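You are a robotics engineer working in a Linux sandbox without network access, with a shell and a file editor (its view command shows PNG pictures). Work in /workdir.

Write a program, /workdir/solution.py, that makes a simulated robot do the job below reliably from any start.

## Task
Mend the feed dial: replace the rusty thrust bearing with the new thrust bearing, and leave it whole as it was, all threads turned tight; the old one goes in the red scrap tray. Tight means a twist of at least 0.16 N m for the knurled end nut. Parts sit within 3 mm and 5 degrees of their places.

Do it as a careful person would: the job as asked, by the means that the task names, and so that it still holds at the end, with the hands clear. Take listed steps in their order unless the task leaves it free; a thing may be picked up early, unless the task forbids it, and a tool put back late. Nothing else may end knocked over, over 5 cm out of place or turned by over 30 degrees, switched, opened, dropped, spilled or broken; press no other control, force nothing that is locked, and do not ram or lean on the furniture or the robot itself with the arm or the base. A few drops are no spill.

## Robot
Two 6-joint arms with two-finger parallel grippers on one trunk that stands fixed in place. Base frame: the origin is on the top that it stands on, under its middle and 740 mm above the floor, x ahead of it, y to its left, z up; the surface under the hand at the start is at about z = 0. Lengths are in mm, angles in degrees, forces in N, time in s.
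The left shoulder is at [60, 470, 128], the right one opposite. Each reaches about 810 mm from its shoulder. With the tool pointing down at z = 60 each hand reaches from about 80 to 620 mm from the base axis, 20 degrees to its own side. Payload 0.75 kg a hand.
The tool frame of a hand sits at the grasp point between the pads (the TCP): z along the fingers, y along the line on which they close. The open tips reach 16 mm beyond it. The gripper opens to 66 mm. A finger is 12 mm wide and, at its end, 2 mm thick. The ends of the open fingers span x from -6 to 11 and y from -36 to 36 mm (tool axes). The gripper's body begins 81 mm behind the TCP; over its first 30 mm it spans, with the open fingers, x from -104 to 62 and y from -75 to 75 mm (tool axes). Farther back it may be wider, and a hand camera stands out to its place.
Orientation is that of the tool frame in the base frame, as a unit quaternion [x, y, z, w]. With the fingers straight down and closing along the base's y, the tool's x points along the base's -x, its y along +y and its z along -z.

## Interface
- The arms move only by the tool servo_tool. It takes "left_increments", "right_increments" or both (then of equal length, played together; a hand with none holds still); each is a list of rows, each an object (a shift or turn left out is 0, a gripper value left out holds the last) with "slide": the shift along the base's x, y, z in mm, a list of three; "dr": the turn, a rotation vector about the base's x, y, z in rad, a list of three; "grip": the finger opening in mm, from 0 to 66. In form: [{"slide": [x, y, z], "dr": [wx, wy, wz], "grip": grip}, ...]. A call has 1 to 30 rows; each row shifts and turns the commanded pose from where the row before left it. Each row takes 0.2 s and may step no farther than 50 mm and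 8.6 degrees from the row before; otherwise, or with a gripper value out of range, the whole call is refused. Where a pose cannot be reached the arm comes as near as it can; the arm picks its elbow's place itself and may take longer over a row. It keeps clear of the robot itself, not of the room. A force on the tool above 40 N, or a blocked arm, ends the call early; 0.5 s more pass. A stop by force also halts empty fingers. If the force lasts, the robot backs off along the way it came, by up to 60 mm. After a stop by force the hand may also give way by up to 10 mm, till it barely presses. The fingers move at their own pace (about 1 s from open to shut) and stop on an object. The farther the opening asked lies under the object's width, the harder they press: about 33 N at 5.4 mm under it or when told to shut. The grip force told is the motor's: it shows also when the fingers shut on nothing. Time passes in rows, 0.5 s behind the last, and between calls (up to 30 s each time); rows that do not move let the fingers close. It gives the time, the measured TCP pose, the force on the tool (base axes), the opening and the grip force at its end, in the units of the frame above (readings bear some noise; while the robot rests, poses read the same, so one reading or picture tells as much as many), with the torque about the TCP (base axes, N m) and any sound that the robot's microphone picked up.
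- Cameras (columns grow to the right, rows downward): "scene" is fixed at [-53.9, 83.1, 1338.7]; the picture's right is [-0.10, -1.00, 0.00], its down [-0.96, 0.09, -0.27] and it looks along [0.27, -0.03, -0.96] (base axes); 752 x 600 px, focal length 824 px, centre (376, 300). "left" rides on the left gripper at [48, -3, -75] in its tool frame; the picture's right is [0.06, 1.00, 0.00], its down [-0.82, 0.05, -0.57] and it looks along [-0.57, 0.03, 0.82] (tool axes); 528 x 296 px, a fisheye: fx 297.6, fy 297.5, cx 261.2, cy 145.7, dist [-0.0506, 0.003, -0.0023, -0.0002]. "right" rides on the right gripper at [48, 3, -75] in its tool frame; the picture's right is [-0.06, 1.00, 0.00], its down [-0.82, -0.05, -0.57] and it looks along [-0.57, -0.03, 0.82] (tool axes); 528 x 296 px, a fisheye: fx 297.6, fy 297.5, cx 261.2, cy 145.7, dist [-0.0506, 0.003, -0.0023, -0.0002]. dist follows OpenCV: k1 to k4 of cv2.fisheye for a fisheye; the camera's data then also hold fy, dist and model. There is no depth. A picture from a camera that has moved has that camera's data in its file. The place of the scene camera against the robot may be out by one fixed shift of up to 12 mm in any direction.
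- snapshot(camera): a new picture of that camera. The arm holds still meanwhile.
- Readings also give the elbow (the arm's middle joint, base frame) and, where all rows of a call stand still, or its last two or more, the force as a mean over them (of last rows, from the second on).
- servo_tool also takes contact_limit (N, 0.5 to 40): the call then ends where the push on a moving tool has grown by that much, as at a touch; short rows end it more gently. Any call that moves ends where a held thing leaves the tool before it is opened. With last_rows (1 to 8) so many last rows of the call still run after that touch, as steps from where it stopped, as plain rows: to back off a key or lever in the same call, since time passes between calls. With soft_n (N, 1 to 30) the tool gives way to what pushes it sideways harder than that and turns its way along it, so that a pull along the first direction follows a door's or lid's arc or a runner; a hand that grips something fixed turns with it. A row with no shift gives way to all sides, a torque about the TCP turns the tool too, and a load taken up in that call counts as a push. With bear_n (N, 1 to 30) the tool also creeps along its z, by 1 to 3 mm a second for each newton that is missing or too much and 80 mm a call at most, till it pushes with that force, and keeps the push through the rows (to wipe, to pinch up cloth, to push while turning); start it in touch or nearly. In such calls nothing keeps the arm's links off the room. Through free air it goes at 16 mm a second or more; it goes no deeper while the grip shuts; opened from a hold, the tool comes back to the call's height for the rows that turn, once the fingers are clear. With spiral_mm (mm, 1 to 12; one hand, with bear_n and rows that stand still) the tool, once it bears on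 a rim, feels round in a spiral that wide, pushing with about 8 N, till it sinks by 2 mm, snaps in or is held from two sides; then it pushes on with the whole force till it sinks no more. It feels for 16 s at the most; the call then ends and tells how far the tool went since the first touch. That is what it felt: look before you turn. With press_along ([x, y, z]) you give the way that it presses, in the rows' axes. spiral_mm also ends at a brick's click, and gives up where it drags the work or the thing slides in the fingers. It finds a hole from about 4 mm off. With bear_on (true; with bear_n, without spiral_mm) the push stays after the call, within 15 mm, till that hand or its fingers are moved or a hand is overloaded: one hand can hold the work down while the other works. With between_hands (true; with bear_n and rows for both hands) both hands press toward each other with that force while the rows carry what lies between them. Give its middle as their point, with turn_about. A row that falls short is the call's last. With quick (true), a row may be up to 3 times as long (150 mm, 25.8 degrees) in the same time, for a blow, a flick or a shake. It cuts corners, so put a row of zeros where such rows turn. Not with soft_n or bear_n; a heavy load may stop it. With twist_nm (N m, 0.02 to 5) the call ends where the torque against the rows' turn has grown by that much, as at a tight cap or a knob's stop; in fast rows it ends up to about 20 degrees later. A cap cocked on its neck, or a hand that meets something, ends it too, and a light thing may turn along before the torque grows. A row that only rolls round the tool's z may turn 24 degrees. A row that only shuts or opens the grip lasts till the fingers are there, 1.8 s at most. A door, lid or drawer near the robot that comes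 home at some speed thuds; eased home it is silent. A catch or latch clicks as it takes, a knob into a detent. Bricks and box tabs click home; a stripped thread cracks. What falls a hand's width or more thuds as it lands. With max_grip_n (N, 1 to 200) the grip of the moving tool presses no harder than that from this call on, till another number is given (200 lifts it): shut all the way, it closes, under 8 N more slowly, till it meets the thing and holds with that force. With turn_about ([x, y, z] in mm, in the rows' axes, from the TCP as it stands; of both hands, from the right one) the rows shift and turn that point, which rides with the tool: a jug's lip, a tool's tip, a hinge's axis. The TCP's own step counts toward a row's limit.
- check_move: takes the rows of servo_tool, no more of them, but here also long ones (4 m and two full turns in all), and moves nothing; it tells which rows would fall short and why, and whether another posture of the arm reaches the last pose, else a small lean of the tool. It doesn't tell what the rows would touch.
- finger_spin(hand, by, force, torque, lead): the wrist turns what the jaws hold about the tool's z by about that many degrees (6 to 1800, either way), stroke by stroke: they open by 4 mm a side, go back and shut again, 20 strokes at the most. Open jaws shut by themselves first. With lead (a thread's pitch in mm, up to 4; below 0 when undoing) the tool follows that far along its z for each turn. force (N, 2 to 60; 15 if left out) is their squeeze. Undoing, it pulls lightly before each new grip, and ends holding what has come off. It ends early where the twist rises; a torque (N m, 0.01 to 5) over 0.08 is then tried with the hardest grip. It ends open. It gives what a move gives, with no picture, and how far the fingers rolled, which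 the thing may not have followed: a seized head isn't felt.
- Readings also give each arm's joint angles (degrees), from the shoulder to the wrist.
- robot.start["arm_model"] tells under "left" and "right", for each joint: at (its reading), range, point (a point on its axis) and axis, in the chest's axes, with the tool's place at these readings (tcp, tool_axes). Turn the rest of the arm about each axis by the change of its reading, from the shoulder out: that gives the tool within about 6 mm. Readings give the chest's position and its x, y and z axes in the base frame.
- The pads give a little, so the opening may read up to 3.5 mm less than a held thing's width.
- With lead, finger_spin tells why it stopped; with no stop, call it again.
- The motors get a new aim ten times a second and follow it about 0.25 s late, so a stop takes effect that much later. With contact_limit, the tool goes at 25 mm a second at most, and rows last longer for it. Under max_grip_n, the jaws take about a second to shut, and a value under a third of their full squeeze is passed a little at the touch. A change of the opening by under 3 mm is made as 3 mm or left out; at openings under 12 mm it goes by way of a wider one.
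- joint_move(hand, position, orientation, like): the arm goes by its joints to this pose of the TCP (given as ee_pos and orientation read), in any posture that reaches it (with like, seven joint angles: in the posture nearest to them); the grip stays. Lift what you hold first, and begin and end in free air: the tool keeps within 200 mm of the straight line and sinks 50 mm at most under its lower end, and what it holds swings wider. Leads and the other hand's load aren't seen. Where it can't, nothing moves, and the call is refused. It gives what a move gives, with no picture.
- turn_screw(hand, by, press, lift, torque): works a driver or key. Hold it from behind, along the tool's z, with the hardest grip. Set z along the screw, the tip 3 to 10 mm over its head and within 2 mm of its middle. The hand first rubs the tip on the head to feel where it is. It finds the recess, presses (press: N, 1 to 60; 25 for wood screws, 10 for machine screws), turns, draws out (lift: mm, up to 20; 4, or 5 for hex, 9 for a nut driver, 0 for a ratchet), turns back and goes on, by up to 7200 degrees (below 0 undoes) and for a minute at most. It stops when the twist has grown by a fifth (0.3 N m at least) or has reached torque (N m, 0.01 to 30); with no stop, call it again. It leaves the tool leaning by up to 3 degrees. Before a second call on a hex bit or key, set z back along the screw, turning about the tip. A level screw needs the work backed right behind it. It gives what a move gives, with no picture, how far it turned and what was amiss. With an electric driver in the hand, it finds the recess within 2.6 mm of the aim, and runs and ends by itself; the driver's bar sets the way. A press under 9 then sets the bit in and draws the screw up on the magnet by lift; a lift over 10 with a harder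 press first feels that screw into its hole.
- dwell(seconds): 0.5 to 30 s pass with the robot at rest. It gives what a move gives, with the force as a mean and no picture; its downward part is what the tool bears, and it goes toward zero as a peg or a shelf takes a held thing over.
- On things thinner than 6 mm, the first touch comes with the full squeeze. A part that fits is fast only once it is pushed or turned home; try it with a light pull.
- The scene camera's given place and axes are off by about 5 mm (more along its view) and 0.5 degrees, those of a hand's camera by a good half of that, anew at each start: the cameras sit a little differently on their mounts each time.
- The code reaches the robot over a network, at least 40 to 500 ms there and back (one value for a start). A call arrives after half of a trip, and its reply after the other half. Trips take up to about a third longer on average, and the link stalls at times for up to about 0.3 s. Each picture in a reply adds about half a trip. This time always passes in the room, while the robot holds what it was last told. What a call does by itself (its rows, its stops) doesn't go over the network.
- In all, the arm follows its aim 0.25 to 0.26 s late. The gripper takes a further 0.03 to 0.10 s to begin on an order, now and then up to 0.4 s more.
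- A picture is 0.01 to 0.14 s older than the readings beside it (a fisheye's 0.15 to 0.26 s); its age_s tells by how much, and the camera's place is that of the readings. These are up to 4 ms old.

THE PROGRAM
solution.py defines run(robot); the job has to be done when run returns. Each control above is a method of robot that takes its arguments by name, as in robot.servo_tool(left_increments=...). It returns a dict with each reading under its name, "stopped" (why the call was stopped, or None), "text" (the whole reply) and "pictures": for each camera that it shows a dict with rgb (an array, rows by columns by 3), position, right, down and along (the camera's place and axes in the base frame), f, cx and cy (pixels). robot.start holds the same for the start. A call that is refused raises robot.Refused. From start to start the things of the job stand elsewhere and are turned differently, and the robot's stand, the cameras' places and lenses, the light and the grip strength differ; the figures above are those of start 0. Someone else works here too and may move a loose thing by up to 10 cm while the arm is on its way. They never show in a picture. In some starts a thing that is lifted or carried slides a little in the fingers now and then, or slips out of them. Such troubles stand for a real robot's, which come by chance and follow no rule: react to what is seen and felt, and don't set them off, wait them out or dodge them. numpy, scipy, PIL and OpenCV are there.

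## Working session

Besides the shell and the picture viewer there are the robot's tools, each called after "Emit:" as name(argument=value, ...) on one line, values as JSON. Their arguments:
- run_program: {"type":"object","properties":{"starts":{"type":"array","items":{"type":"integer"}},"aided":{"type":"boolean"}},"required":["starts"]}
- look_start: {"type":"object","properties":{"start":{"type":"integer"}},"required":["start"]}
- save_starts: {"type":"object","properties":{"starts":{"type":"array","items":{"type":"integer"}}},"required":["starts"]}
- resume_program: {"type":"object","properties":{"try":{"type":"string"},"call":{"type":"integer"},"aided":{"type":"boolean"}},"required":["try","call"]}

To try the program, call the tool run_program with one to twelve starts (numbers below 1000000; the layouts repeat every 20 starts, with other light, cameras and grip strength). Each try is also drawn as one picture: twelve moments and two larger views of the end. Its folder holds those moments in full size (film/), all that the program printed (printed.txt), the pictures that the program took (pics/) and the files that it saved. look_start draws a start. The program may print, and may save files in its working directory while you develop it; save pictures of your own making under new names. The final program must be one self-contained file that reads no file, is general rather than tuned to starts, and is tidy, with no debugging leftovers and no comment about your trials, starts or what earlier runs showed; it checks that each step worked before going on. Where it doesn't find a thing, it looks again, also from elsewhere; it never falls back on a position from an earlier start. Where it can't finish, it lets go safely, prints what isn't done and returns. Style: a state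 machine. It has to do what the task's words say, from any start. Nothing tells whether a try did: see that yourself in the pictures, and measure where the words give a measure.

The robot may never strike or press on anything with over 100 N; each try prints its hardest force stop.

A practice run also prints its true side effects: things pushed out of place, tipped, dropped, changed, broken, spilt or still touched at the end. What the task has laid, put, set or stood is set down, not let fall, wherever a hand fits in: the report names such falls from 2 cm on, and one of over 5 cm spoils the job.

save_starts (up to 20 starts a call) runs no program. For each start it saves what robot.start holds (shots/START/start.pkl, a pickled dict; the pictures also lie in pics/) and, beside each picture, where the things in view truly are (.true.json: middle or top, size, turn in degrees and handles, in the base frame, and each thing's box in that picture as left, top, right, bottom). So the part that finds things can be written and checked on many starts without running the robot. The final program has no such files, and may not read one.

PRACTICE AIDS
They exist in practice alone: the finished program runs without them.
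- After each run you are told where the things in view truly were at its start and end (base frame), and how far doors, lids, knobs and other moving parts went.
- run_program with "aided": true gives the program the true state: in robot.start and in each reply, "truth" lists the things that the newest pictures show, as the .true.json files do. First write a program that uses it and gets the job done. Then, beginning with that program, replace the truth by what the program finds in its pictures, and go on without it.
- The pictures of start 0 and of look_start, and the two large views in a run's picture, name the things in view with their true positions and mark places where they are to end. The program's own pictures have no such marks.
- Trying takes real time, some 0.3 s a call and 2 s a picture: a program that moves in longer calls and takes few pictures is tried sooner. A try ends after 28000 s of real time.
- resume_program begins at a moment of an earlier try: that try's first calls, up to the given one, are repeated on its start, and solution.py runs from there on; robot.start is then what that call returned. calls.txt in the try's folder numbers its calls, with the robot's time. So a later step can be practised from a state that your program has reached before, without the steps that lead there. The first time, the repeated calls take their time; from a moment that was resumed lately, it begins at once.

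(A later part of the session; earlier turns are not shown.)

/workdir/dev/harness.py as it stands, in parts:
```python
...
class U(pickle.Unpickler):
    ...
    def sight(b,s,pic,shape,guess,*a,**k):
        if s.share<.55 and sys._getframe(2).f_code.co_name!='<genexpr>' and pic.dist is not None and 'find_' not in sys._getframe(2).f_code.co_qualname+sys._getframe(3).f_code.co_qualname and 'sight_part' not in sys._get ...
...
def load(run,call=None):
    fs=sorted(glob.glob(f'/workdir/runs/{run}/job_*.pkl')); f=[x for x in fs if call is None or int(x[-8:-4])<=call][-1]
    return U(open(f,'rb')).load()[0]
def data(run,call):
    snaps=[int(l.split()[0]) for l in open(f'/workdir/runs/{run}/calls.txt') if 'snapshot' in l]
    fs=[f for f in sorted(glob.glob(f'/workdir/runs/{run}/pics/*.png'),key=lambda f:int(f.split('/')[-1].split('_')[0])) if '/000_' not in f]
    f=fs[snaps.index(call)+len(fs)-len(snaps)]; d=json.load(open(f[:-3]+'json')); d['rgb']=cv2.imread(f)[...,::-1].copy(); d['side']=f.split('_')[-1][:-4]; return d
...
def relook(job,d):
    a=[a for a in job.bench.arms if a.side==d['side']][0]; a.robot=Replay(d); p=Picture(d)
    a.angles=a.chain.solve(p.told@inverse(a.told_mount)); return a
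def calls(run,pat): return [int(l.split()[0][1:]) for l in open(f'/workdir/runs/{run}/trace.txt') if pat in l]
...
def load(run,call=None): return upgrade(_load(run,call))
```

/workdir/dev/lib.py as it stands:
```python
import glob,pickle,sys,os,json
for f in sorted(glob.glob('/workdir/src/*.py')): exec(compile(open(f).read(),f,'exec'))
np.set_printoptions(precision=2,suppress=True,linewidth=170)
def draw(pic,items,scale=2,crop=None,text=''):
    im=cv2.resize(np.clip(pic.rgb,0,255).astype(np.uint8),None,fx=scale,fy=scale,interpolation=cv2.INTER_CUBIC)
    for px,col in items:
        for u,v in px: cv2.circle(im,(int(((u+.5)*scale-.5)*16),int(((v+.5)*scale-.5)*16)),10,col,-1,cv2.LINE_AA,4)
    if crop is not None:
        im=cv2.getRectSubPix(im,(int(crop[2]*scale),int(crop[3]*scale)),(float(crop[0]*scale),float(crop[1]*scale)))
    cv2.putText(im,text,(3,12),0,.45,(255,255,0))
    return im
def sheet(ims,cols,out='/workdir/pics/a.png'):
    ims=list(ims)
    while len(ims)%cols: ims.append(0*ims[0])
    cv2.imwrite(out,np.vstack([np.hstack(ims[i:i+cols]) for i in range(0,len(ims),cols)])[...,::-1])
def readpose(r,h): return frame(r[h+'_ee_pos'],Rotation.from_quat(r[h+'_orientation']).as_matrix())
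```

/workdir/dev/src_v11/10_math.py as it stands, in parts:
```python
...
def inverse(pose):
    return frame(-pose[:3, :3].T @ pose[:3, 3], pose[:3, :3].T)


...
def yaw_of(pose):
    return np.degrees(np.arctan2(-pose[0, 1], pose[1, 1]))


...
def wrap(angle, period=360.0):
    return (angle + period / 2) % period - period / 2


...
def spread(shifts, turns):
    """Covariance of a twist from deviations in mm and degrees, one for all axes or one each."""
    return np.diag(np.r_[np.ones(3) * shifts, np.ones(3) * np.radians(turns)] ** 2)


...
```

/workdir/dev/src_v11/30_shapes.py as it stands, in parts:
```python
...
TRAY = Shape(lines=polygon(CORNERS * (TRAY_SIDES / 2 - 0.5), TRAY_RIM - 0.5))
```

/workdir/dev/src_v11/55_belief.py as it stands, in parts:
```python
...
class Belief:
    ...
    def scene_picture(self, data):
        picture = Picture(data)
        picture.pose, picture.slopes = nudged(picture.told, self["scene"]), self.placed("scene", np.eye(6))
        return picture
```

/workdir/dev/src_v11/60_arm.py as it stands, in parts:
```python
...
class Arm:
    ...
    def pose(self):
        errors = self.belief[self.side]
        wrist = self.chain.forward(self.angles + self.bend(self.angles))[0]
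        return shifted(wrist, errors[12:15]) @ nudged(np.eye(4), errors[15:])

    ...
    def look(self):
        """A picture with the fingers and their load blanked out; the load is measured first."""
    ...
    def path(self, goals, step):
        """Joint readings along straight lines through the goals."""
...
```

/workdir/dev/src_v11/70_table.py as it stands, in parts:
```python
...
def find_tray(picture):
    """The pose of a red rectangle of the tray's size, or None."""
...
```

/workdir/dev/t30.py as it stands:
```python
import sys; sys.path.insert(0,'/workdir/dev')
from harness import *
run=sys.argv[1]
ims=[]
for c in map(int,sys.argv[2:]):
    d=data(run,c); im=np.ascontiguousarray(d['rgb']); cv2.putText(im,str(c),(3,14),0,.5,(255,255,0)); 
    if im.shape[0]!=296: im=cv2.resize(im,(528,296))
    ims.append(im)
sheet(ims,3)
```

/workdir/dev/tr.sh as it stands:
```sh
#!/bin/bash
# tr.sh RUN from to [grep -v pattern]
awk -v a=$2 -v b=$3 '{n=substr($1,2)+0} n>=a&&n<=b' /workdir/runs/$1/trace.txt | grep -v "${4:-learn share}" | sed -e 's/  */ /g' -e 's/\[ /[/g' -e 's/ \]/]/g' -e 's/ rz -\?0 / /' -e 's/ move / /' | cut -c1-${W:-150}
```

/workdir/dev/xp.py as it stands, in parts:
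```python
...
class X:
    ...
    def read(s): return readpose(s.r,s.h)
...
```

```bash
cd /workdir && W=170 dev/tr.sh 052_start339 0 110 | grep -v "^#[0-9]* [lr] "; cat src/60_arm.py
```

```text
#0 ==== SURVEY None t 0.0
#13 loosen right sight_dial
#13 on dial crank True z 116.0 yaw 0.2 ([370.0, -86.0, 143.0], -90.0, 0)
#13 on dial end nut True z 134.6 yaw -0.0 ([370.0, -80.0, 144.0], -90.0, 0)
#16 on dial crank True z 116.0 yaw 0.1 ([370.0, -86.0, 143.0], -90.0, 0)
#16 on dial end nut True z 134.7 yaw -0.0 ([370.0, -80.0, 144.0], -90.0, 0)
#19 loosen right sight_dial
#19 on dial crank True z 116.0 yaw -0.0 ([370.0, -86.0, 143.0], -90.0, 0)
#19 on dial end nut True z 134.7 yaw -0.0 ([370.0, -80.0, 144.0], -90.0, 0)
#19 calibrated right dial [367.01 -77.5 -0.] ([370.0, -80.0, 144.0], -90.0, 0)
#19 ==== SEARCH None t 52.5
#22 POOR new bearing
#22 POOR new bearing
#22 POOR new bearing
#22 POOR new bearing
#22 POOR new bearing
#22 POOR new bearing
#22 leads new bearing [(130, [299.0, -161.0]), (161, [313.0, -115.0])] ([293.0, 19.0, 6.0], 177.0, 0)
#22 ==== IDENTIFY new bearing t 62.2
#25 POOR new bearing
#25 close new bearing False TABLE pitch 0 [299.12 -160.76 0.] -0 ([293.0, 19.0, 6.0], 177.0, 0)
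#28 POOR new bearing
#28 close new bearing False TABLE pitch 0 [299.12 -160.76 0.] -0 ([293.0, 19.0, 6.0], 177.0, 0)
#31 POOR new bearing
#31 close new bearing False TABLE pitch 0 [299.12 -160.76 0.] -0 ([293.0, 19.0, 6.0], 177.0, 0)
#34 POOR new bearing
#34 close new bearing False TABLE pitch 0 [299.12 -160.76 0.] -0 ([293.0, 19.0, 6.0], 177.0, 0)
#34 !!!! Setback('the new bearing is not seen from close by')
#34 ==== RECOVER new bearing t 89.1
#40 ==== SEARCH new bearing t 98.7
#43 POOR new bearing
#43 POOR new bearing
#43 POOR new bearing
#43 POOR new bearing
#43 POOR new bearing
#43 POOR new bearing
#43 leads new bearing [(138, [314.0, -116.0]), (212, [407.0, 6.0])] ([293.0, 19.0, 6.0], 177.0, 0)
#43 ==== IDENTIFY new bearing t 103.0
#46 POOR new bearing
#46 close new bearing False TABLE pitch 0 [313.6 -116.23 0.] -0 ([293.0, 19.0, 6.0], 177.0, 0)
#49 POOR new bearing
#49 close new bearing False TABLE pitch 0 [313.6 -116.23 0.] -0 ([293.0, 19.0, 6.0], 177.0, 0)
#52 POOR new bearing
#52 close new bearing False TABLE pitch 0 [313.6 -116.23 0.] -0 ([293.0, 19.0, 6.0], 177.0, 0)
#55 POOR new bearing
#55 close new bearing False TABLE pitch 0 [313.6 -116.23 0.] -0 ([293.0, 19.0, 6.0], 177.0, 0)
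#55 !!!! Setback('the new bearing is not seen from close by')
#55 ==== RECOVER new bearing t 129.6
#62 ==== SEARCH new bearing t 140.6
#65 POOR new bearing
#65 POOR new bearing
#65 POOR new bearing
#65 POOR new bearing
#65 POOR new bearing
#65 POOR new bearing
#65 POOR new bearing
#65 leads new bearing [(215, [407.0, 8.0]), (272, [314.0, -116.0])] ([293.0, 19.0, 6.0], 177.0, 0)
#68 POOR new bearing
#68 POOR new bearing
#68 POOR new bearing
#68 POOR new bearing
#68 POOR new bearing
#68 POOR new bearing
#68 POOR new bearing
#68 leads new bearing [(60, [288.0, 23.0]), (63, [293.0, 31.0])] ([293.0, 19.0, 6.0], 177.0, 0)
#68 ==== IDENTIFY new bearing t 151.9
#71 close new bearing True TABLE pitch 0 [290.55 20.71 0.] 0 ([293.0, 19.0, 6.0], 177.0, 0)
#74 close new bearing True TABLE pitch 0 [290.49 20.59 0.] -0 ([293.0, 19.0, 6.0], 177.0, 0)
#74 ==== INSPECT end nut t 164.7
#77 loosen right sight_dial
#77 on dial crank True z 116.0 yaw 0.3 ([370.0, -86.0, 143.0], -90.0, 0)
#77 on dial end nut True z 134.7 yaw -0.0 ([370.0, -80.0, 144.0], -90.0, 0)
#80 on dial crank True z 116.0 yaw 0.3 ([370.0, -86.0, 143.0], -90.0, 0)
#80 on dial end nut True z 134.6 yaw -0.0 ([370.0, -80.0, 144.0], -90.0, 0)
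#83 loosen right sight_dial
#83 on dial crank True z 116.0 yaw -0.1 ([370.0, -86.0, 143.0], -90.0, 0)
#83 on dial end nut True z 134.7 yaw -0.0 ([370.0, -80.0, 144.0], -90.0, 0)
#83 calibrated right dial [366.98 -77.64 -0.] ([370.0, -80.0, 144.0], -90.0, 0)
#83 ==== UNSCREW end nut t 189.0
#87 loosen right sight_dial
#87 on dial end nut True z 134.7 yaw -0.0 ([370.0, -80.0, 144.0], -90.0, 0)
#100 on dial end nut True z 134.9 yaw -0.0 ([370.0, -80.0, 144.0], -90.0, 0)


class Setback(Exception):
    """A step has not worked; the job goes on from what is known of the parts."""


class Arm:
    """One arm with its hand and camera. All poses given to it and by it are true poses."""

    CRUISE = 205.0
    PRELOAD = 8.0  # about the strain that bearing down leaves
    FRICTION = np.radians([0.06, 0.65, 0.25, 0.1, 0.15, 0.08])

    def __init__(self, robot, side, belief):
        self.robot, self.side, self.belief = robot, side, belief
        start = robot.start
        chest = frame(start["chest position"], Rotation.from_matrix(np.transpose(start["chest axes"])).as_matrix())
        self.chain = Chain(start["arm_model"][side], chest)
        self.sense = np.zeros(6)  # which way each joint has last turned
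        self.strain = np.zeros(3)  # how far the command has gone beyond a hand that is held back
        self.aim = None  # the z axis of the commanded pose, while it is known
        self.load = None
        self.mishaps = 0  # setbacks since the load was gripped
        self.failed_grasps = []
        self.calibrated = False
        self.outward = np.sign(self.chain.shoulder[1])
        self.take(start)
        picture = Picture(start["pictures"][side])
        self.told_mount = self.mount = inverse(self.read) @ picture.told
        self.mount_share = 0.0
        self.find_mount(picture)

    # -- where the hand is --------------------------------------------------
    def take(self, reply):
        side = self.side
        self.read = frame(reply[f"{side}_ee_pos"], Rotation.from_quat(reply[f"{side}_orientation"]).as_matrix())
        self.angles = self.chain.solve(self.read, np.radians(reply[f"{side}_joint angles"])[JOINTS])
        self.width = reply[f"{side}_width"]
        self.push = reply[f"{side}_force"][2]
        self.stop = reply.get("stopped") or ""

    def bend(self, angles):
        errors = self.belief[self.side]
        return errors[:6] + errors[6:12] * self.chain.weight_torques(angles)

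    @property
    def pose(self):
        errors = self.belief[self.side]
        wrist = self.chain.forward(self.angles + self.bend(self.angles))[0]
        return shifted(wrist, errors[12:15]) @ nudged(np.eye(4), errors[15:])

    @property
    def yaw(self):
        return yaw_and_lean(self.pose)[0]

    def winding(self, pose):
        """How far the wrist is rolled from its middle at a pose, anticlockwise from above."""
        return wrap(yaw_and_lean(pose)[0] - self.chain.heading(pose[:3, 3]))

    def wrist_for(self, pose):
        errors = self.belief[self.side]
        return shifted(pose @ inverse(nudged(np.eye(4), errors[15:])), -errors[12:15])

    def reaches(self, pose, spare=6.0):
        return self.chain.reaches(self.wrist_for(pose), spare)

    def underside(self, pose, width):
        """Points under the hand and the forearm at a pose."""
        joints = self.chain.forward(self.chain.solve(self.wrist_for(pose)))[1]
        return np.vstack([carry(pose, hand_underside(width)), np.linspace(joints[2], joints[4], 40) - 40 * EZ])

    def drawn_in(self, pose, spare=18):
        """The pose, drawn toward the shoulder as far as it takes to reach it."""
        inward = unit((self.chain.shoulder - pose[:3, 3]) * (1, 1, 0))
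        for _ in range(200):
            if self.chain.slack(self.wrist_for(pose)) >= spare:
                break
            pose = shifted(pose, 2 * inward)
        return pose

    # -- the camera ---------------------------------------------------------
    def find_mount(self, picture):
        """Find how the camera sits on the hand from where it sees the open fingers."""
        picture.pose = self.told_mount
        fingers, guess = finger_edges(self.width), frame((1.5, 0, 0))
        rough = max((seek_shape(picture, fingers, shifted(guess, depth * self.told_mount[:3, 2]), spread(3.2, 0.25))
                     for depth in range(-12, 13, 3)), key=lambda fit: fit.share)
        fit = fit_shape(picture, fingers, guess, spread(2.5, 0.25), reaches=(2, 1.5, 1.5), start=rough.pose)
        if fit.share > self.mount_share:
            self.mount, self.mount_share = inverse(fit.pose) @ self.told_mount, fit.share

    def look(self):
        """A picture with the fingers and their load blanked out; the load is measured first."""
        picture = Picture(self.robot.snapshot(camera=self.side)["pictures"][self.side])
        if self.mount_share < 0.85 and self.width > 60 and not self.load:
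            self.find_mount(picture)
        self.angles = self.chain.solve(picture.told @ inverse(self.told_mount), self.angles)
        tool, jacobian = self.pose, self.chain.jacobian(self.angles + self.bend(self.angles))
        picture.side, picture.pose, picture.slopes = self.side, tool @ self.mount, self.belief.placed(self.side, 0)
        for hull in finger_hulls(self.width):
            picture.hide(carry(tool, hull))
        if self.load:
            self.measure_load(picture)
        slopes = np.hstack([jacobian, jacobian * self.chain.weight_torques(self.angles),
                            np.eye(6)[:, :3], np.kron(np.eye(2), tool[:3, :3])])
        picture.slopes = self.belief.placed(self.side, lever(picture.pose[:3, 3] - tool[:3, 3]) @ slopes)
        return picture

    def look_from(self, pose):
        """Go to a pose and look, with empty fingers open wide."""
        self.travel(pose)
        if not self.load and self.width < 60:
            self.grip(66)
        return self.look()

    def measure_load(self, picture):
        """The load is taken to sit much as it was gripped, unless it has clearly slid."""
        part, tool = self.load, self.pose
        axes = np.kron(np.eye(2), tool[:3, :3])
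        firm, slid = (self.belief.sight(picture, part.shape, tool @ part.gripped, axes @ doubt @ axes.T)
                      for doubt in (spread((1.2, 0.7, 0.6), (0.2, 0.25, 2)), spread((4, 0.7, 4), (1, 7, 3))))
        if slid.share > max(firm.share + 0.14, 0.4):
            part.in_hand = part.gripped = inverse(tool) @ slid.pose
        elif firm.share > 0.4:
            part.in_hand = inverse(tool) @ firm.pose
        for x, y, radius, foot, top in part.shape.solids:
            rim = (x, y, 0) + (radius + 1) * circle(10)
            picture.hide(carry(tool @ part.in_hand, np.vstack([rim + foot * EZ, rim + top * EZ])))

    # -- moving -------------------------------------------------------------
    def play(self, rows, **settings):
        """Run rows; False if the robot ended them early."""
        self.strain = np.zeros(3)
        for first in range(0, len(rows), 30):
            batch = rows[first:first + 30]
            reply = self.robot.servo_tool(**{f"{self.side}_increments": batch}, **settings)
            self.take(reply)
            if self.stop:
                self.sense, self.aim = np.zeros(6), self.read[:3, 2]
            elif "out of reach" in reply["text"]:
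                self.aim = None
            elif self.aim is not None:
                for row in batch:
                    self.aim = rotation(row.get("dr", np.zeros(3))) @ self.aim
            if self.load and not self.load.fills(self.width):
                raise Setback(f"the {self.unload(Where.LOST).name} has slipped out of the fingers")
            if self.stop:
                return False
        return True

    def path(self, goals, step):
        """Joint readings along straight lines through the goals."""
        path, pose = [self.angles], self.pose
        for goal in goals:
            ends = []
            for end in (pose, goal):
                yaw, lean = yaw_and_lean(end)
                ends.append(np.r_[end[:3, 3], self.chain.unwound(yaw, end[:3, 3]), lean])
            way = ends[1] - ends[0]
            count = int(np.ceil(max(1, norm(way[:3]) / step, (abs(way[3]) + np.degrees(norm(way[4:]))) / 7.5)))
            for at in np.linspace(*ends, count + 1)[1:]:
                angles = self.chain.solve(self.wrist_for(hand_pose(at[:3], at[3], at[4:])), path[-1])
                path.append(angles - self.bend(angles - self.bend(angles)))
            pose = goal

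    def rows(self, path):
        """Rows along a path; where a joint turns back, they first take up its friction."""
        rows, lead, pose = [], np.zeros(6), self.chain.forward(path[0])[0]
        for before, after in zip(path, path[1:]):
            sense = np.where(abs(after - before) > np.radians(0.06), np.sign(after - before), self.sense)
            lead, self.sense = lead + (sense - self.sense) * self.FRICTION, sense
            twist = gap(self.chain.forward(after + lead)[0], pose)
            count = int(np.ceil(max(1, norm(twist[:3]) / 48, np.degrees(norm(twist[3:])) / 8.4)))
            rows += [{"slide": (twist[:3] / count).tolist(), "dr": (twist[3:] / count).tolist()}] * count
            pose = nudged(pose, twist)
        return rows

    def move(self, *goals, step=30, **settings):
        return self.play(self.rows(self.path(goals, step)), **settings)

    def over(self, pose, height=CRUISE):
        return self.drawn_in(shifted(pose, EZ * max(0, height - pose[2, 3])))

    def travel(self, goal):
        """Go to a pose by way of a height that clears the dial."""
        if not (self.move(self.over(self.pose), self.over(goal)) and self.move(self.drawn_in(goal, 8), step=20)):
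            raise Setback(f"the {self.side} arm was stopped on its way")

    def rest(self):
        place = np.array([230, 430 * self.outward, 320])
        if norm(self.pose[:3, 3] - place) > 50:
            self.travel(hand_pose(place, -40 * self.outward))

    def settle(self, goal, within=0.6, tries=6):
        """Correct what the soft joints fall short by."""
        for _ in range(tries):
            miss = gap(goal, self.pose)
            if max(norm(miss[:2]), abs(miss[2]) / 2, 0.7 * np.degrees(norm(miss[3:]))) < within:
                return True
            if not self.move(nudged(self.pose, 0.4 * miss), nudged(self.pose, 0.8 * miss)) or abs(self.push) > 20:
                break
        return False

    def creep(self, goal, stride, play=0.0):
        """Go straight up or down in short calls; False where something bars the way.

        Sideways errors are left alone within `play` and while the hand stalls, so as not to fight a guide.
        """
        way, strain, stalled = np.sign(goal[2, 3] - self.pose[2, 3]), np.zeros(3), False
        for _ in range(40):
            before, step = self.pose, gap(goal, self.pose)
            if way * step[2] < 1.0:
                return True
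            step[:2] *= max(0.0, 1 - play / max(norm(step[:2]), 1e-6))
            step[2] = np.clip(step[2], -stride, stride)
            step[3:] *= 0.5
            if stalled:
                step = np.r_[3 * way * EZ, 0, 0, 0]
            if not self.move(nudged(before, step), step=4):
                break
            short = gap(nudged(before, step), self.pose)[:3]
            stalled = short[2] / step[2] > 0.75
            self.strain = strain = (strain + short) * (short[2] / step[2] > 0.25)
            if way * strain[2] > (12 if way < 0 else 20) or not -19 < self.push < 13:
                break
        return False

    def rise(self, height, stride=20):
        """Go straight up to a height; False where the hand is held back."""
        way = height - self.pose[2, 3]
        return way < 0 or self.creep(self.drawn_in(shifted(self.pose, way * EZ), 8), stride, play=0.5)

    def feel_for_hole(self):
        """Circle on a rim till the load drops over it; False if it does not."""
        height = self.pose[2, 3]
        self.play([{"slide": (-self.strain).tolist()}])
        self.play([{}] * 3, bear_n=5, spiral_mm=3)
        self.sense, self.strain = np.zeros(6), -self.PRELOAD * EZ
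        return self.pose[2, 3] < height - 1.5

    def grip(self, width):
        """Set the fingers, with the strain taken back first so that the hand stays where it is."""
        ease = [{"slide": (-self.strain).tolist()}] * bool(norm(self.strain) > 1)
        self.play(ease + [{"grip": float(np.clip(width, 0, 66))}])

    def seize(self, part, pose):
        """Shut the fingers on a part that stands at a pose."""
        self.grip(0)
        if not part.fills(self.width):
            self.grip(part.opening)
            raise Setback(f"the fingers did not close on the {part.name}")
        part.in_hand = part.gripped = inverse(self.pose) @ pose
        part.in_hand[1, 3] -= carry(part.in_hand, part.grip_point(part.pitch))[1]
        self.load, self.mishaps, part.where = part, 0, Where.HAND

    @property
    def foot(self):
        """The height of the load's underside."""
        return (self.pose @ self.load.in_hand)[2, 3]

    def unload(self, where):
        part, self.load = self.load, None
        part.where, part.on_table = where, self.pose @ part.in_hand
        part.left_at = part.on_table
        return part

    def release(self, where):
        """Let the load go where it is, and tell its pose."""
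        part = self.unload(where)
        self.grip(min(part.opening, self.width + 11))
        return part.left_at

    def fix_aim(self):
        """Set the command to the reading, so that its z axis is known. The hand sags by it."""
        if self.aim is None:
            self.take(self.robot.joint_move(hand=self.side, position=self.read[:3, 3].tolist(),
                                            orientation=Rotation.from_matrix(self.read[:3, :3]).as_quat().tolist()))
            self.sense, self.aim = np.zeros(6), self.read[:3, 2]

    def roll(self, degrees, step, **settings):
        """Turn the last joint alone, clockwise as seen from above."""
        axis = self.read[:3, 2] if self.aim is None else self.aim
        count = max(1, int(np.ceil(abs(degrees) / step)))
        self.sense = np.zeros(6)
        return self.play([{"dr": (axis * np.radians(degrees / count)).tolist()}] * count, **settings)
```

```bash
cd /workdir && W=200 dev/tr.sh 052_start329 322 345; cat > dev/t68.py <<'E'
"""ring turn against grasp yaw"""
import sys,re,ast; sys.path.insert(0,'/workdir/dev')
from harness import *
rows=[]
for d in sorted(glob.glob('/workdir/runs/0[345]*_start*')):
    run=d.split('/')[-1]
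    try: L=open(d+'/trace.txt').read().split('\n')
    except: continue
    for name in ('lock ring','drum'):
        st=None; prev=0
        for l in L:
            m=re.match(r'#(\d+) ==== (\w+) (.*) t ',l)
            if m: st=(int(m[1]),m[2],m[3]); done=False
            if '!!!!' in l and name in l: break
            m=re.match(rf'#(\d+)\s+load {name} .* yaw (\S+) true (\(.*\))',l)
            if m and st and not done:
                done=True
                t=ast.literal_eval(m[3]); err=wrap(t[1]+90-float(m[2]))
                try: job=load(run,st[0])
                except Exception as e: break
                p=[p for p in job.bench.parts if p.name==name][0]
                g=inverse(p.in_hand); gy=np.degrees(np.arctan2(g[1,1],g[0,1]))
                rows.append((name,st[1],(gy-prev)%180,err-prev,run)); prev=err
pickle.dump(rows,open('/tmp/ringrows.pkl','wb'))
for name in ('lock ring','drum'):
    print(name)
    from collections import defaultdict
    D_=defaultdict(list)
    for r in rows:
        if r[0]==name: D_[int(round(r[2]/5)*5)%180].append(round(r[3]))
    for k in sorted(D_): print(' ',k,D_[k])
E
python dev/t68.py
```

```text
#322 r creep 4 [-0.8 -0.8 11.9] -> [362.8 -26.5 172.9] yaw 60 lean 0.2 F [-13.0, -18.0, -8.1] tw -0.05 w 33.3 
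#322 ==== SCRAP rusty bearing t 472.5
#323 r travel 13 [-225. 70.4 32.4] rz 75 -> [137.7 40. 205.] yaw 135 lean 0.8 F [-3.2, -19.9, -8.5] tw 0.05 w 33.3 
#324 r travel 7 [1.7 1.5 -126.2] -> [139.8 40.1 83.2] yaw 135 lean 0.2 F [-0.2, 0.4, 3.3] tw 0.03 w 33.3 
#325 load rusty bearing in hand [1.28 -0.1 17.15] tilt [-0.05 -0.03] at [141.36 39.44 65.61] yaw 75.2 true ([151.0, 41.0, 71.0], -15.0, 1)
#325 tray True [139.09 39.01] [[149.0, 41.0, 4.0], None]
#326 r set_down 4 [-2.4 -0.1 -36.9] -> [138.7 39.1 47.3] yaw 135 lean 0.1 F [1.8, 1.9, 3.2] tw 0.01 w 33.3 
#327 r creep 2 [-0. 0.1 -8.1] -> [138.3 38.3 39.6] yaw 135 lean 0.1 F [1.2, 1.0, 3.8] tw -0.00 w 33.3 
#328 r creep 2 [-0. 0.1 -8.1] -> [137.5 38.8 32.3] yaw 135 lean 0.1 F [0.8, 1.2, 3.6] tw -0.00 w 33.3 
#329 r creep 2 [-0. 0. -8.1] -> [137.3 38.6 23.4] yaw 135 lean 0.1 F [0.2, 1.5, 3.3] tw 0.03 w 33.3 
#330 r creep 1 [-0. 0. -2.3] -> [137.9 39.1 22.] yaw 135 lean 0.5 F [0.5, 2.0, 6.1] tw 0.05 w 33.3 
#331 r grip release 2 [0.6 0.5 0.8] -> [138.4 39.2 22.1] yaw 135 lean 0.5 F [-1.2, -11.8, 2.7] tw 0.05 w 44.0 
#332 r set_down 5 [0.5 2.2 60.] -> [138. 38. 61.9] yaw 136 lean 0.2 F [-0.2, 3.0, -6.6] tw -0.04 w 44.0 
#333 on table rusty bearing True pitch 0 [137.98 36.71 4.] 75.1 ([147.0, 37.0, 10.0], -15.0, 0)
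#333 ==== PICK_UP new bearing t 486.7
#334 r grip pick_up 1 [0 0 0] -> [139.2 40.1 63.7] yaw 135 lean 0.2 F [0.3, 5.5, -5.2] tw -0.03 w 50.3 
#335 r travel 13 [150.2 -131.3 140.2] rz 59 -> [288.5 -82.5 208.9] yaw -165 lean 2.9 F [8.6, 14.1, 4.6] tw 0.05 w 50.3 
#336 r travel 7 [-2.4 -2.7 -150.] rz 1 -> [286. -90. 73.7] yaw -165 lean 0.6 F [0.2, 1.3, 4.2] tw 0.03 w 50.3 
#337 on table new bearing True pitch 0 [284.77 -70.25 0.] -0.0 ([274.0, -29.0, 6.0], 70.0, 0)
#338 r creep 7 [-2.9 22.4 -12.8] -> [280.6 -70.7 55.8] yaw -165 lean 0.4 F [-4.8, -9.6, 1.2] tw 0.01 w 50.3 
#339 r creep 4 [0.3 -2.6 -16.9] -> [281.7 -68.8 43.2] yaw -165 lean 0.1 F [0.3, 1.1, 5.1] tw -0.00 w 50.3 
#340 r creep 1 [2.4 -1. 8.9] -> [281.9 -71.9 39.5] yaw -165 lean 0.0 F [6.6, 12.6, -2.8] tw -0.01 w 50.3 
#341 r settle 2 [1.3 2.3 4.] -> [281.8 -72.1 40.5] yaw -165 lean 0.1 F [-0.2, 1.1, -7.0] tw -0.04 w 50.3 
#342 r settle 2 [0.5 0.9 0.8] -> [282.1 -71.6 41.7] yaw -165 lean 0.0 F [-0.6, 0.1, -5.7] tw -0.00 w 50.3 
#343 POOR new bearing
#343 on table new bearing False pitch 0 [284.77 -70.25 0.] -0.0 ([270.0, -23.0, 6.0], 70.0, 0)
#343 !!!! Setback('the new bearing is not seen where it was')
#343 ==== RECOVER new bearing t 501.2
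#344 r grip recover 1 [0 0 0] -> [282.3 -71.1 41.8] yaw -165 lean 0.1 F [3.8, 7.4, -4.1] tw 0.03 w 60.3 
#345 r creep 3 [0. -0.1 12.2] -> [282.7 -71.3 51.9] yaw -165 lean 0.1 F [0.5, 1.2, -6.7] tw -0.00 w 60.3 
lock ring
  0 [-136]
  25 [0]
  30 [0, 0, 4]
  55 [1]
  60 [6]
  135 [0, 0, 0, 0, 0, 0, 0, 0, 0, 0, 0, 0, 0, 1, 0, 0, 0, 0, 0, -1, 0, -1, 0, 0, 0, -1, 0, 0, 1]
  140 [4, 0]
  145 [0]
  150 [-1, 1, 0, 0, -1, 0, 0, 0, 0, 0, 0, 0, 0, 0, 0, 0, 0, 0, 0, 0, 8, -6, -3, 0, 4, 0, 0, 0, -1, 0, -1, 0, -5, 0, 0, 0, -1, 0, 0, 0, 0, 0, 5]
  155 [0]
  165 [-1]
drum
  0 [56, 83]
  5 [-39]
  30 [-2, -3, 0, 4]
  75 [-3]
  110 [1]
  135 [0, 0, 0, 0, 0, 0, -1, 0, 0, 0, -1, -1, 0, 1, 0, 0, 0, 0, 0, -1, 0, 0, 0, 0, -1, 0, 0, 0]
  145 [0, 0, 3, 3]
  150 [-1, 0, -1, -1, 1, 0, 0, 0, 0, 0, 0, 0, 0, 4, 0, 1, 0, -1, 1, 4, 0, 0, 4, 3, 0, 0, 0, 1, -1, 0, 0, 0, 0, 0, -3, 0, -1, 0, 0]
```

```bash
cd /workdir && python dev/t30.py 052_start329 337 343 && cp pics/a.png pics/b329.png; grep -n snapshot runs/051_start330/calls.txt | awk '{print $1}' | cut -d: -f2 | tr '\n' ' '; W=200 dev/tr.sh 052_start329 337 337 zzz;  W=200 dev/tr.sh 052_start330 14 46 | grep -v "POOR\|^#[0-9]* [lr] "; W=200 dev/tr.sh 052_start330 327 337 zzz
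```

```text
5 8 11 14 17 20 23 26 30 44 54 66 77 89 99 109 119 129 136 140 156 163 167 189 198 202 205 208 212 237 245 249 278 286 291 294 297 301 305 308 313 325 329 332 346 349 352 355 358 363 366 369 372 380 384 388 391 396 403 409 415 419 425 428 435 459 463 466 470 475 478 482 505 508 511 514 518 521 524 529 532 536 557 561 565 568 573 576 580 602 606 612 615 620 623 627 639 643 654 664 675 683 695 704 712 723 733 747 750 753 #337 learn share 0.82 n 210 innov [-5.64 16.64 -2.22 0.05 0.06 0.08]
#337 on table new bearing True pitch 0 [284.77 -70.25 0.] -0.0 ([274.0, -29.0, 6.0], 70.0, 0)
#14 loosen right sight_dial
#14 on dial crank True z 116.0 yaw -0.2 ([320.0, -36.0, 143.0], -90.0, 0)
#14 on dial end nut True z 134.7 yaw -0.0 ([320.0, -30.0, 144.0], -90.0, 0)
#14 calibrated right dial [331.29 -31.13 -0.] ([320.0, -30.0, 144.0], -90.0, 0)
#14 ==== SEARCH None t 35.8
#17 leads new bearing [(37, [211.0, 67.0]), (206, [295.0, 16.0])] ([202.0, 66.0, 6.0], 152.0, 0)
#20 leads new bearing [(188, [505.0, 40.0])] ([202.0, 66.0, 6.0], 152.0, 0)
#23 leads new bearing [(44, [209.0, 41.0]), (62, [215.0, 64.0]), (69, [212.0, 53.0])] ([202.0, 66.0, 6.0], 152.0, 0)
#26 leads new bearing [(40, [214.0, 64.0]), (49, [212.0, 75.0]), (130, [434.0, -90.0])] ([202.0, 66.0, 6.0], 152.0, 0)
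#29 leads new bearing [(30, [218.0, 70.0]), (32, [223.0, 80.0])] ([202.0, 66.0, 6.0], 152.0, 0)
#34 loosen left sight_dial
#34 on dial crank True z 116.0 yaw 0.1 ([320.0, -36.0, 143.0], -90.0, 0)
#34 on dial end nut True z 134.4 yaw -0.0 ([320.0, -30.0, 144.0], -90.0, 0)
#37 on dial crank True z 116.0 yaw -0.6 ([320.0, -36.0, 143.0], -90.0, 0)
#37 on dial end nut True z 134.4 yaw -0.0 ([320.0, -30.0, 144.0], -90.0, 0)
#40 on dial crank True z 116.0 yaw 0.5 ([320.0, -36.0, 143.0], -90.0, 0)
#40 on dial end nut True z 133.8 yaw -0.0 ([320.0, -30.0, 144.0], -90.0, 0)
#40 calibrated left dial [324.5 -27.74 0.01] ([320.0, -30.0, 144.0], -90.0, 0)
#43 leads new bearing [(26, [206.0, 72.0]), (195, [292.0, 23.0]), (208, [500.0, -279.0])] ([202.0, 66.0, 6.0], 152.0, 0)
#46 leads new bearing [(70, [204.0, 66.0]), (80, [202.0, 76.0])] ([202.0, 66.0, 6.0], 152.0, 0)
#46 ==== IDENTIFY new bearing t 100.0
#327 l pick_up 3 [-0. 0. 41.5] -> [182.5 -8.9 44.4] yaw -70 lean 0.6 F [0.6, -1.6, -7.8] tw 0.05 w 32.9 
#327 ==== SCRAP rusty bearing t 473.6
#328 l travel 17 [215.6 233.9 151.] rz 70 -> [391.2 216.7 211.2] yaw 0 lean 1.7 F [-3.3, 2.9, -3.1] tw -0.01 w 32.9 
#329 l travel 7 [-1.8 4.9 -131.1] -> [387.5 222.1 88.4] yaw -0 lean 0.3 F [0.7, -1.0, 4.2] tw 0.01 w 32.9 
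#330 load rusty bearing in hand [2.77 -0. 19.19] tilt [-0.05 0.12] at [385.32 221.99 69.14] yaw 89.7 true ([389.0, 221.0, 77.0], 0.0, 1)
#330 tray True [387.17 217.72] [[391.0, 215.0, 4.0], None]
#331 l set_down 5 [2.4 -4.7 -40.4] -> [389. 219.3 46.5] yaw 0 lean 0.1 F [1.4, -0.2, 3.1] tw -0.00 w 32.9 
#332 l creep 2 [0.5 0.4 -8.1] -> [390.2 219.4 38.8] yaw 1 lean 0.3 F [1.2, -1.4, 5.9] tw -0.04 w 32.9 
#333 l creep 2 [0.1 -0.1 -8.1] -> [390.5 219.1 31.1] yaw 0 lean 0.2 F [1.6, -2.0, 4.4] tw 0.02 w 32.9 
#334 l creep 2 [0.1 -0.1 -7.9] -> [390. 219.3 23.2] yaw 0 lean 0.2 F [1.6, -0.7, 3.5] tw -0.02 w 32.9 
#335 l grip release 1 [0 0 0] -> [389.8 219.5 22.4] yaw 0 lean 0.3 F [-0.7, 0.8, 4.4] tw -0.01 w 43.9 
#336 l set_down 5 [1.7 -1.4 57.3] -> [390. 220. 65.4] yaw 0 lean 0.5 F [2.4, -1.3, -5.4] tw 0.04 w 43.9 
#337 learn share 0.82 n 245 innov [0.49 0.65 -1.23 0.05 0.02 -0.]
#337 on table rusty bearing True pitch 0 [387.52 219.81 4.] 90.0 ([392.0, 218.0, 10.0], 0.0, 0)
#337 ==== PICK_UP new bearing t 487.0
```

View /workdir/pics/b329.png

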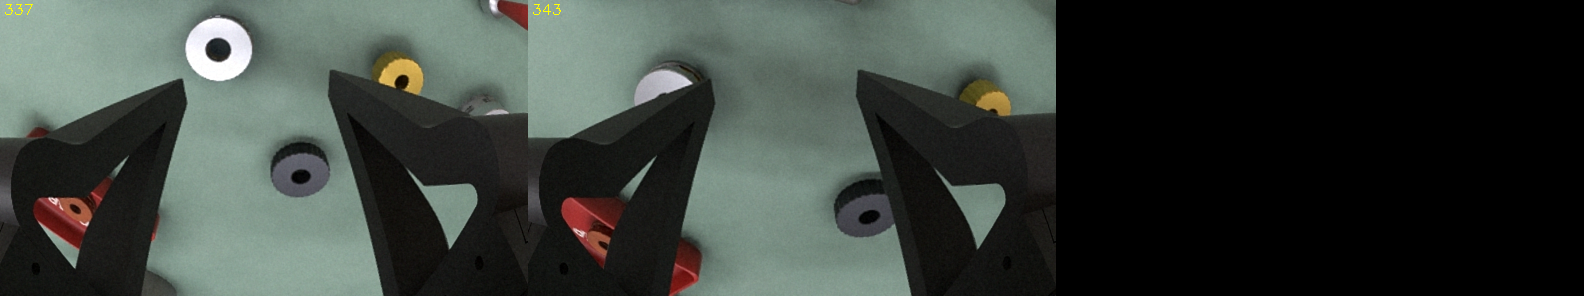

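```bash
cd /workdir && python dev/t30.py 051_start330 17 332 346 349 352 355 358 363 366 369 372 380 384 388 391 396 403 409
```

```text
(no output)
```

View /workdir/pics/a.png

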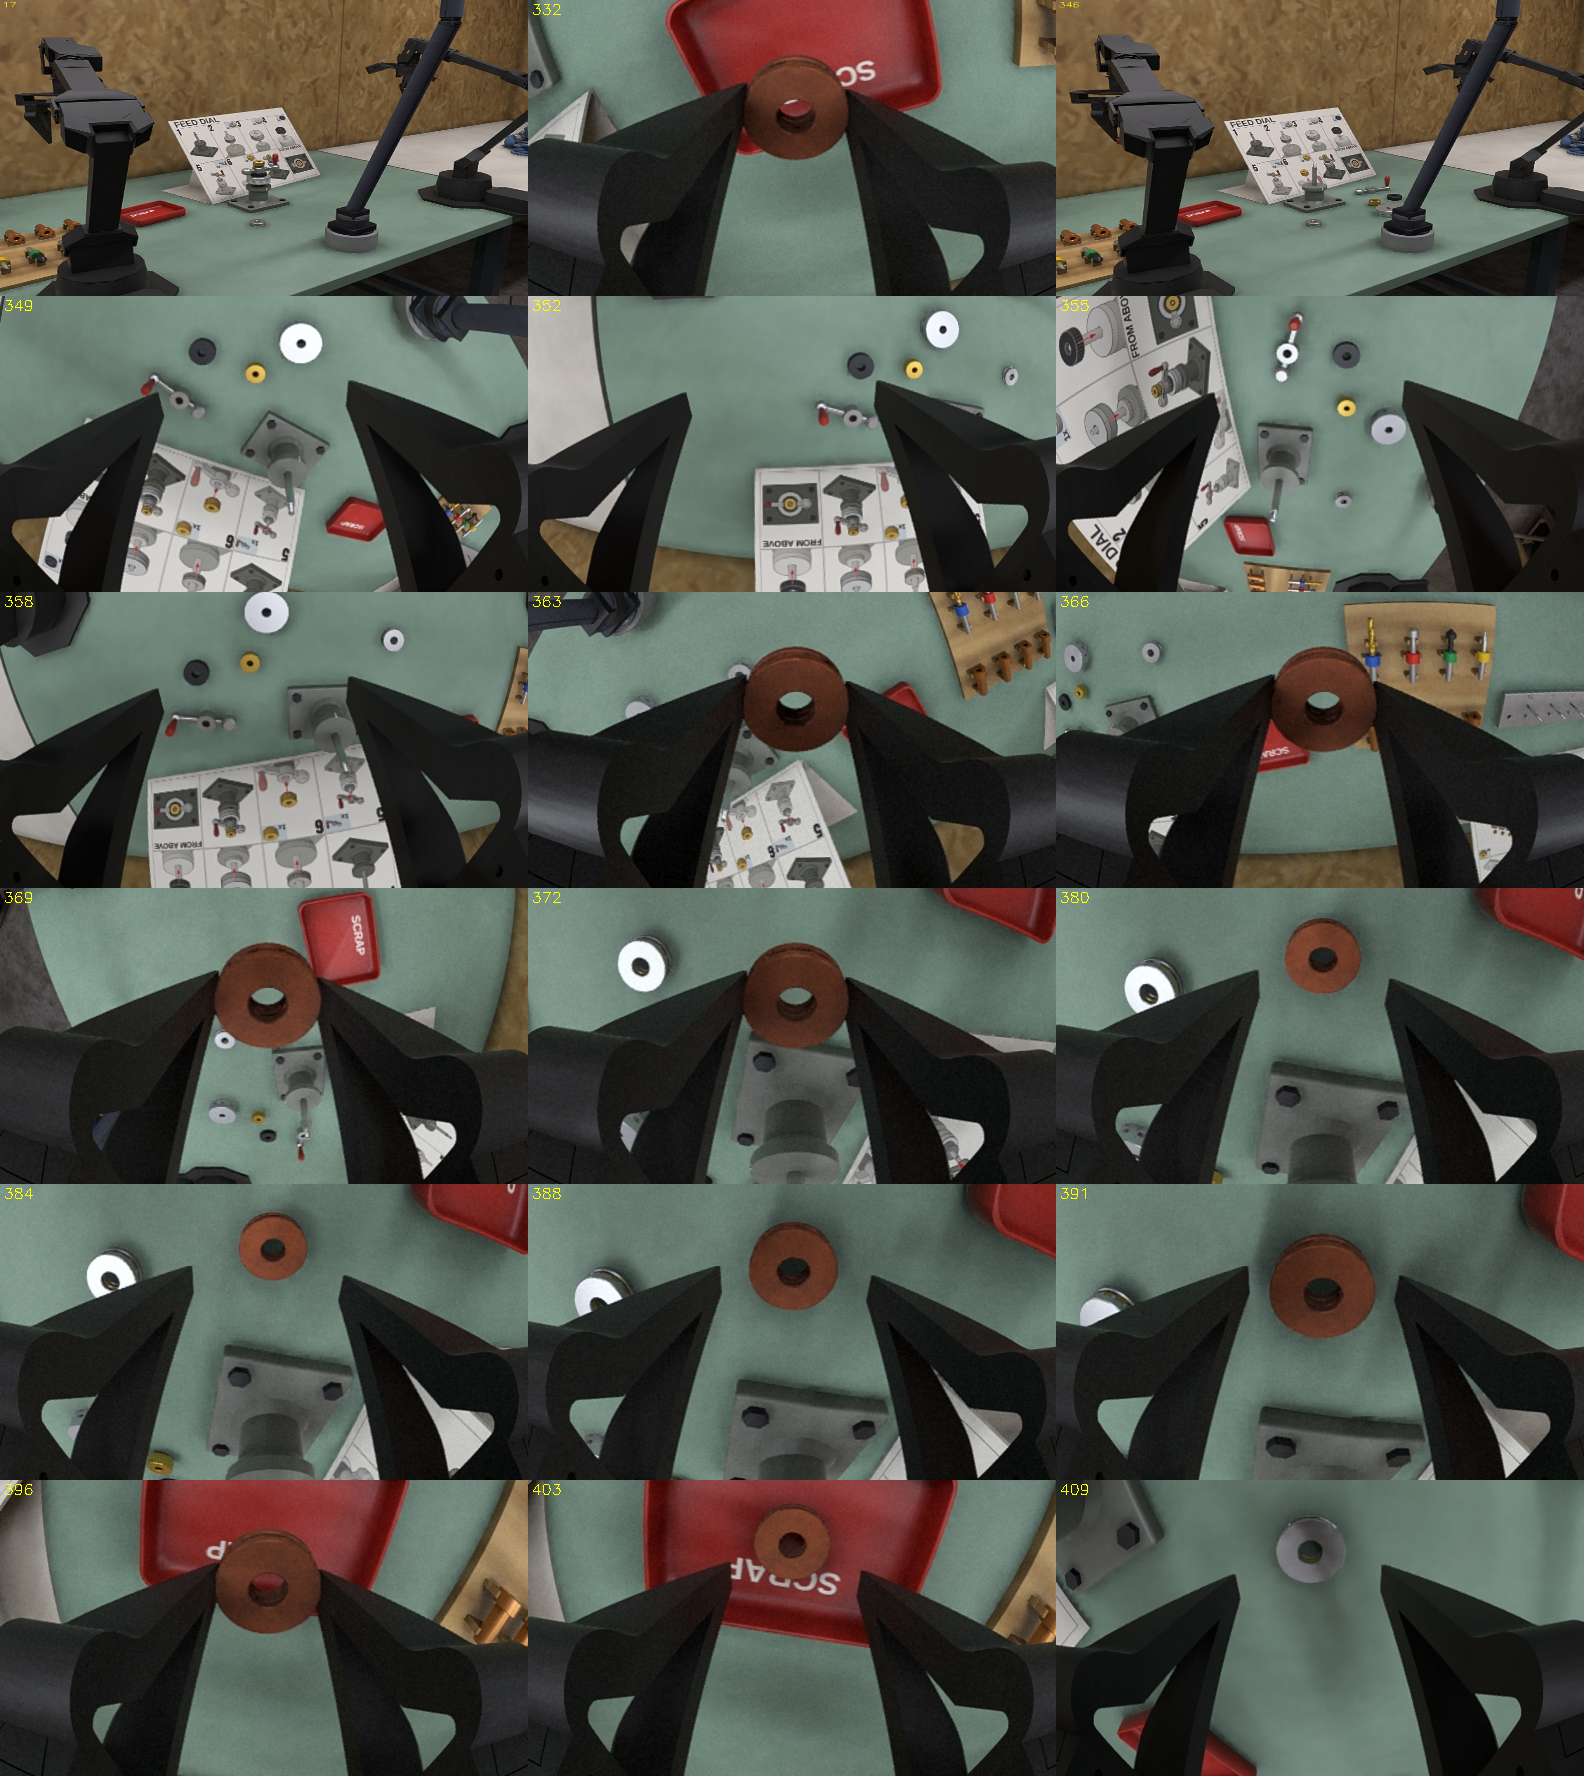

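```bash
cd /workdir && grep -n "TRAY" src/30_shapes.py && cat > dev/t69.py <<'E'
import sys; sys.path.insert(0,'/workdir/dev')
from harness import *
job=load('052_start330',337); b=job.bench; print('tray',b.tray[:2,3],yaw_of(b.tray))
true=b.tray
job=load('052_start330',327); b=job.bench; print('tray',b.tray[:2,3],yaw_of(b.tray))
snaps=[int(l.split()[0]) for l in open('runs/051_start330/calls.txt') if 'snapshot' in l]
for c in [s for s in snaps if s<40 or 300<s<400]:
    job=load('052_start330',327); b=job.bench
    d=data('051_start330',c)
    if d['side']=='scene': pic=b.belief.scene_picture(d)
    else:
        a=relook(job,d); pic=a.look()
    t=find_tray(pic); 
    s=b.belief.sight(pic,TRAY,true,spread((8,8,.2),(.2,.2,4)))
    print(c,d['side'],None if t is None else (t[:2,3].round(),round(yaw_of(t))),'fit %.2f %d'%(s.share,s.count),s.pose[:2,3].round(),round(yaw_of(s.pose)), a.pose[:3,3].round() if d['side']!='scene' else '')
E
python dev/t69.py
```

```text
72:TRAY_SIDES = np.array([130.0, 100.0])
73:TRAY_FLOOR, TRAY_RIM = 4.0, 25.0
74:TRAY = Shape(lines=polygon(CORNERS * (TRAY_SIDES / 2 - 0.5), TRAY_RIM - 0.5))
tray [387.17 217.72] 97.40116238389393
tray [386.22 221.94] 97.4314079284668
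5 scene None fit 0.84 116 [389. 218.] 97 
8 right None fit 0.85 124 [393. 218.] 98 [303. -99. 209.]
11 right None fit 0.51 36 [379. 216.] 98 [246. -33. 216.]
14 right None fit 0.00 0 [387. 218.] 97 [374. -76. 208.]
17 scene None fit 0.84 116 [389. 218.] 97 
20 right None fit 0.96 17 [386. 209.] 96 [ 141. -190.  324.]
23 right None fit 0.89 16 [386. 218.] 98 [191.  17.  91.]
26 right None fit 0.87 39 [386. 211.] 98 [159.  33.  91.]
30 right None fit 0.91 97 [391. 215.] 98 [287. -92. 213.]
301 left None fit 0.00 0 [387. 218.] 97 [184. -20.  74.]
305 left None fit 0.00 0 [387. 218.] 97 [182. -21.  41.]
308 left None fit 0.00 0 [387. 218.] 97 [182. -22.  20.]
313 left None fit 0.70 135 [386. 218.] 97 [390. 203.  85.]
325 scene None fit 0.82 116 [389. 218.] 97 
329 right None fit 0.92 19 [386. 209.] 97 [ 139. -191.  324.]
332 left None fit 0.72 131 [389. 218.] 97 [391. 207.  85.]
346 scene None fit 0.81 116 [389. 218.] 97 
349 right None fit 0.91 17 [393. 215.] 97 [ 140. -191.  322.]
352 right None fit 0.00 0 [387. 218.] 97 [ 165. -330.  317.]
355 right None fit 0.86 69 [387. 211.] 96 [ 291. -301.  323.]
358 right None fit 0.00 0 [387. 218.] 97 [ 139. -121.  322.]
363 left None fit 0.73 17 [389. 214.] 97 [141. 192. 324.]
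366 left None fit 0.92 25 [384. 218.] 97 [164. 333. 322.]
369 left (array([394., 216.]), 98) fit 0.82 106 [389. 221.] 97 [293. 301. 326.]
372 left None fit 0.74 85 [383. 215.] 97 [287.  99.  82.]
380 left None fit 0.84 69 [390. 217.] 98 [287. 103.  62.]
384 left None fit 0.84 77 [387. 217.] 98 [283. 105.  72.]
388 left None fit 0.76 53 [389. 219.] 98 [288. 102.  40.]
391 left None fit 0.67 40 [388. 216.] 98 [287. 101.  19.]
396 left None fit 0.97 104 [386. 218.] 97 [397. 219.  86.]
```

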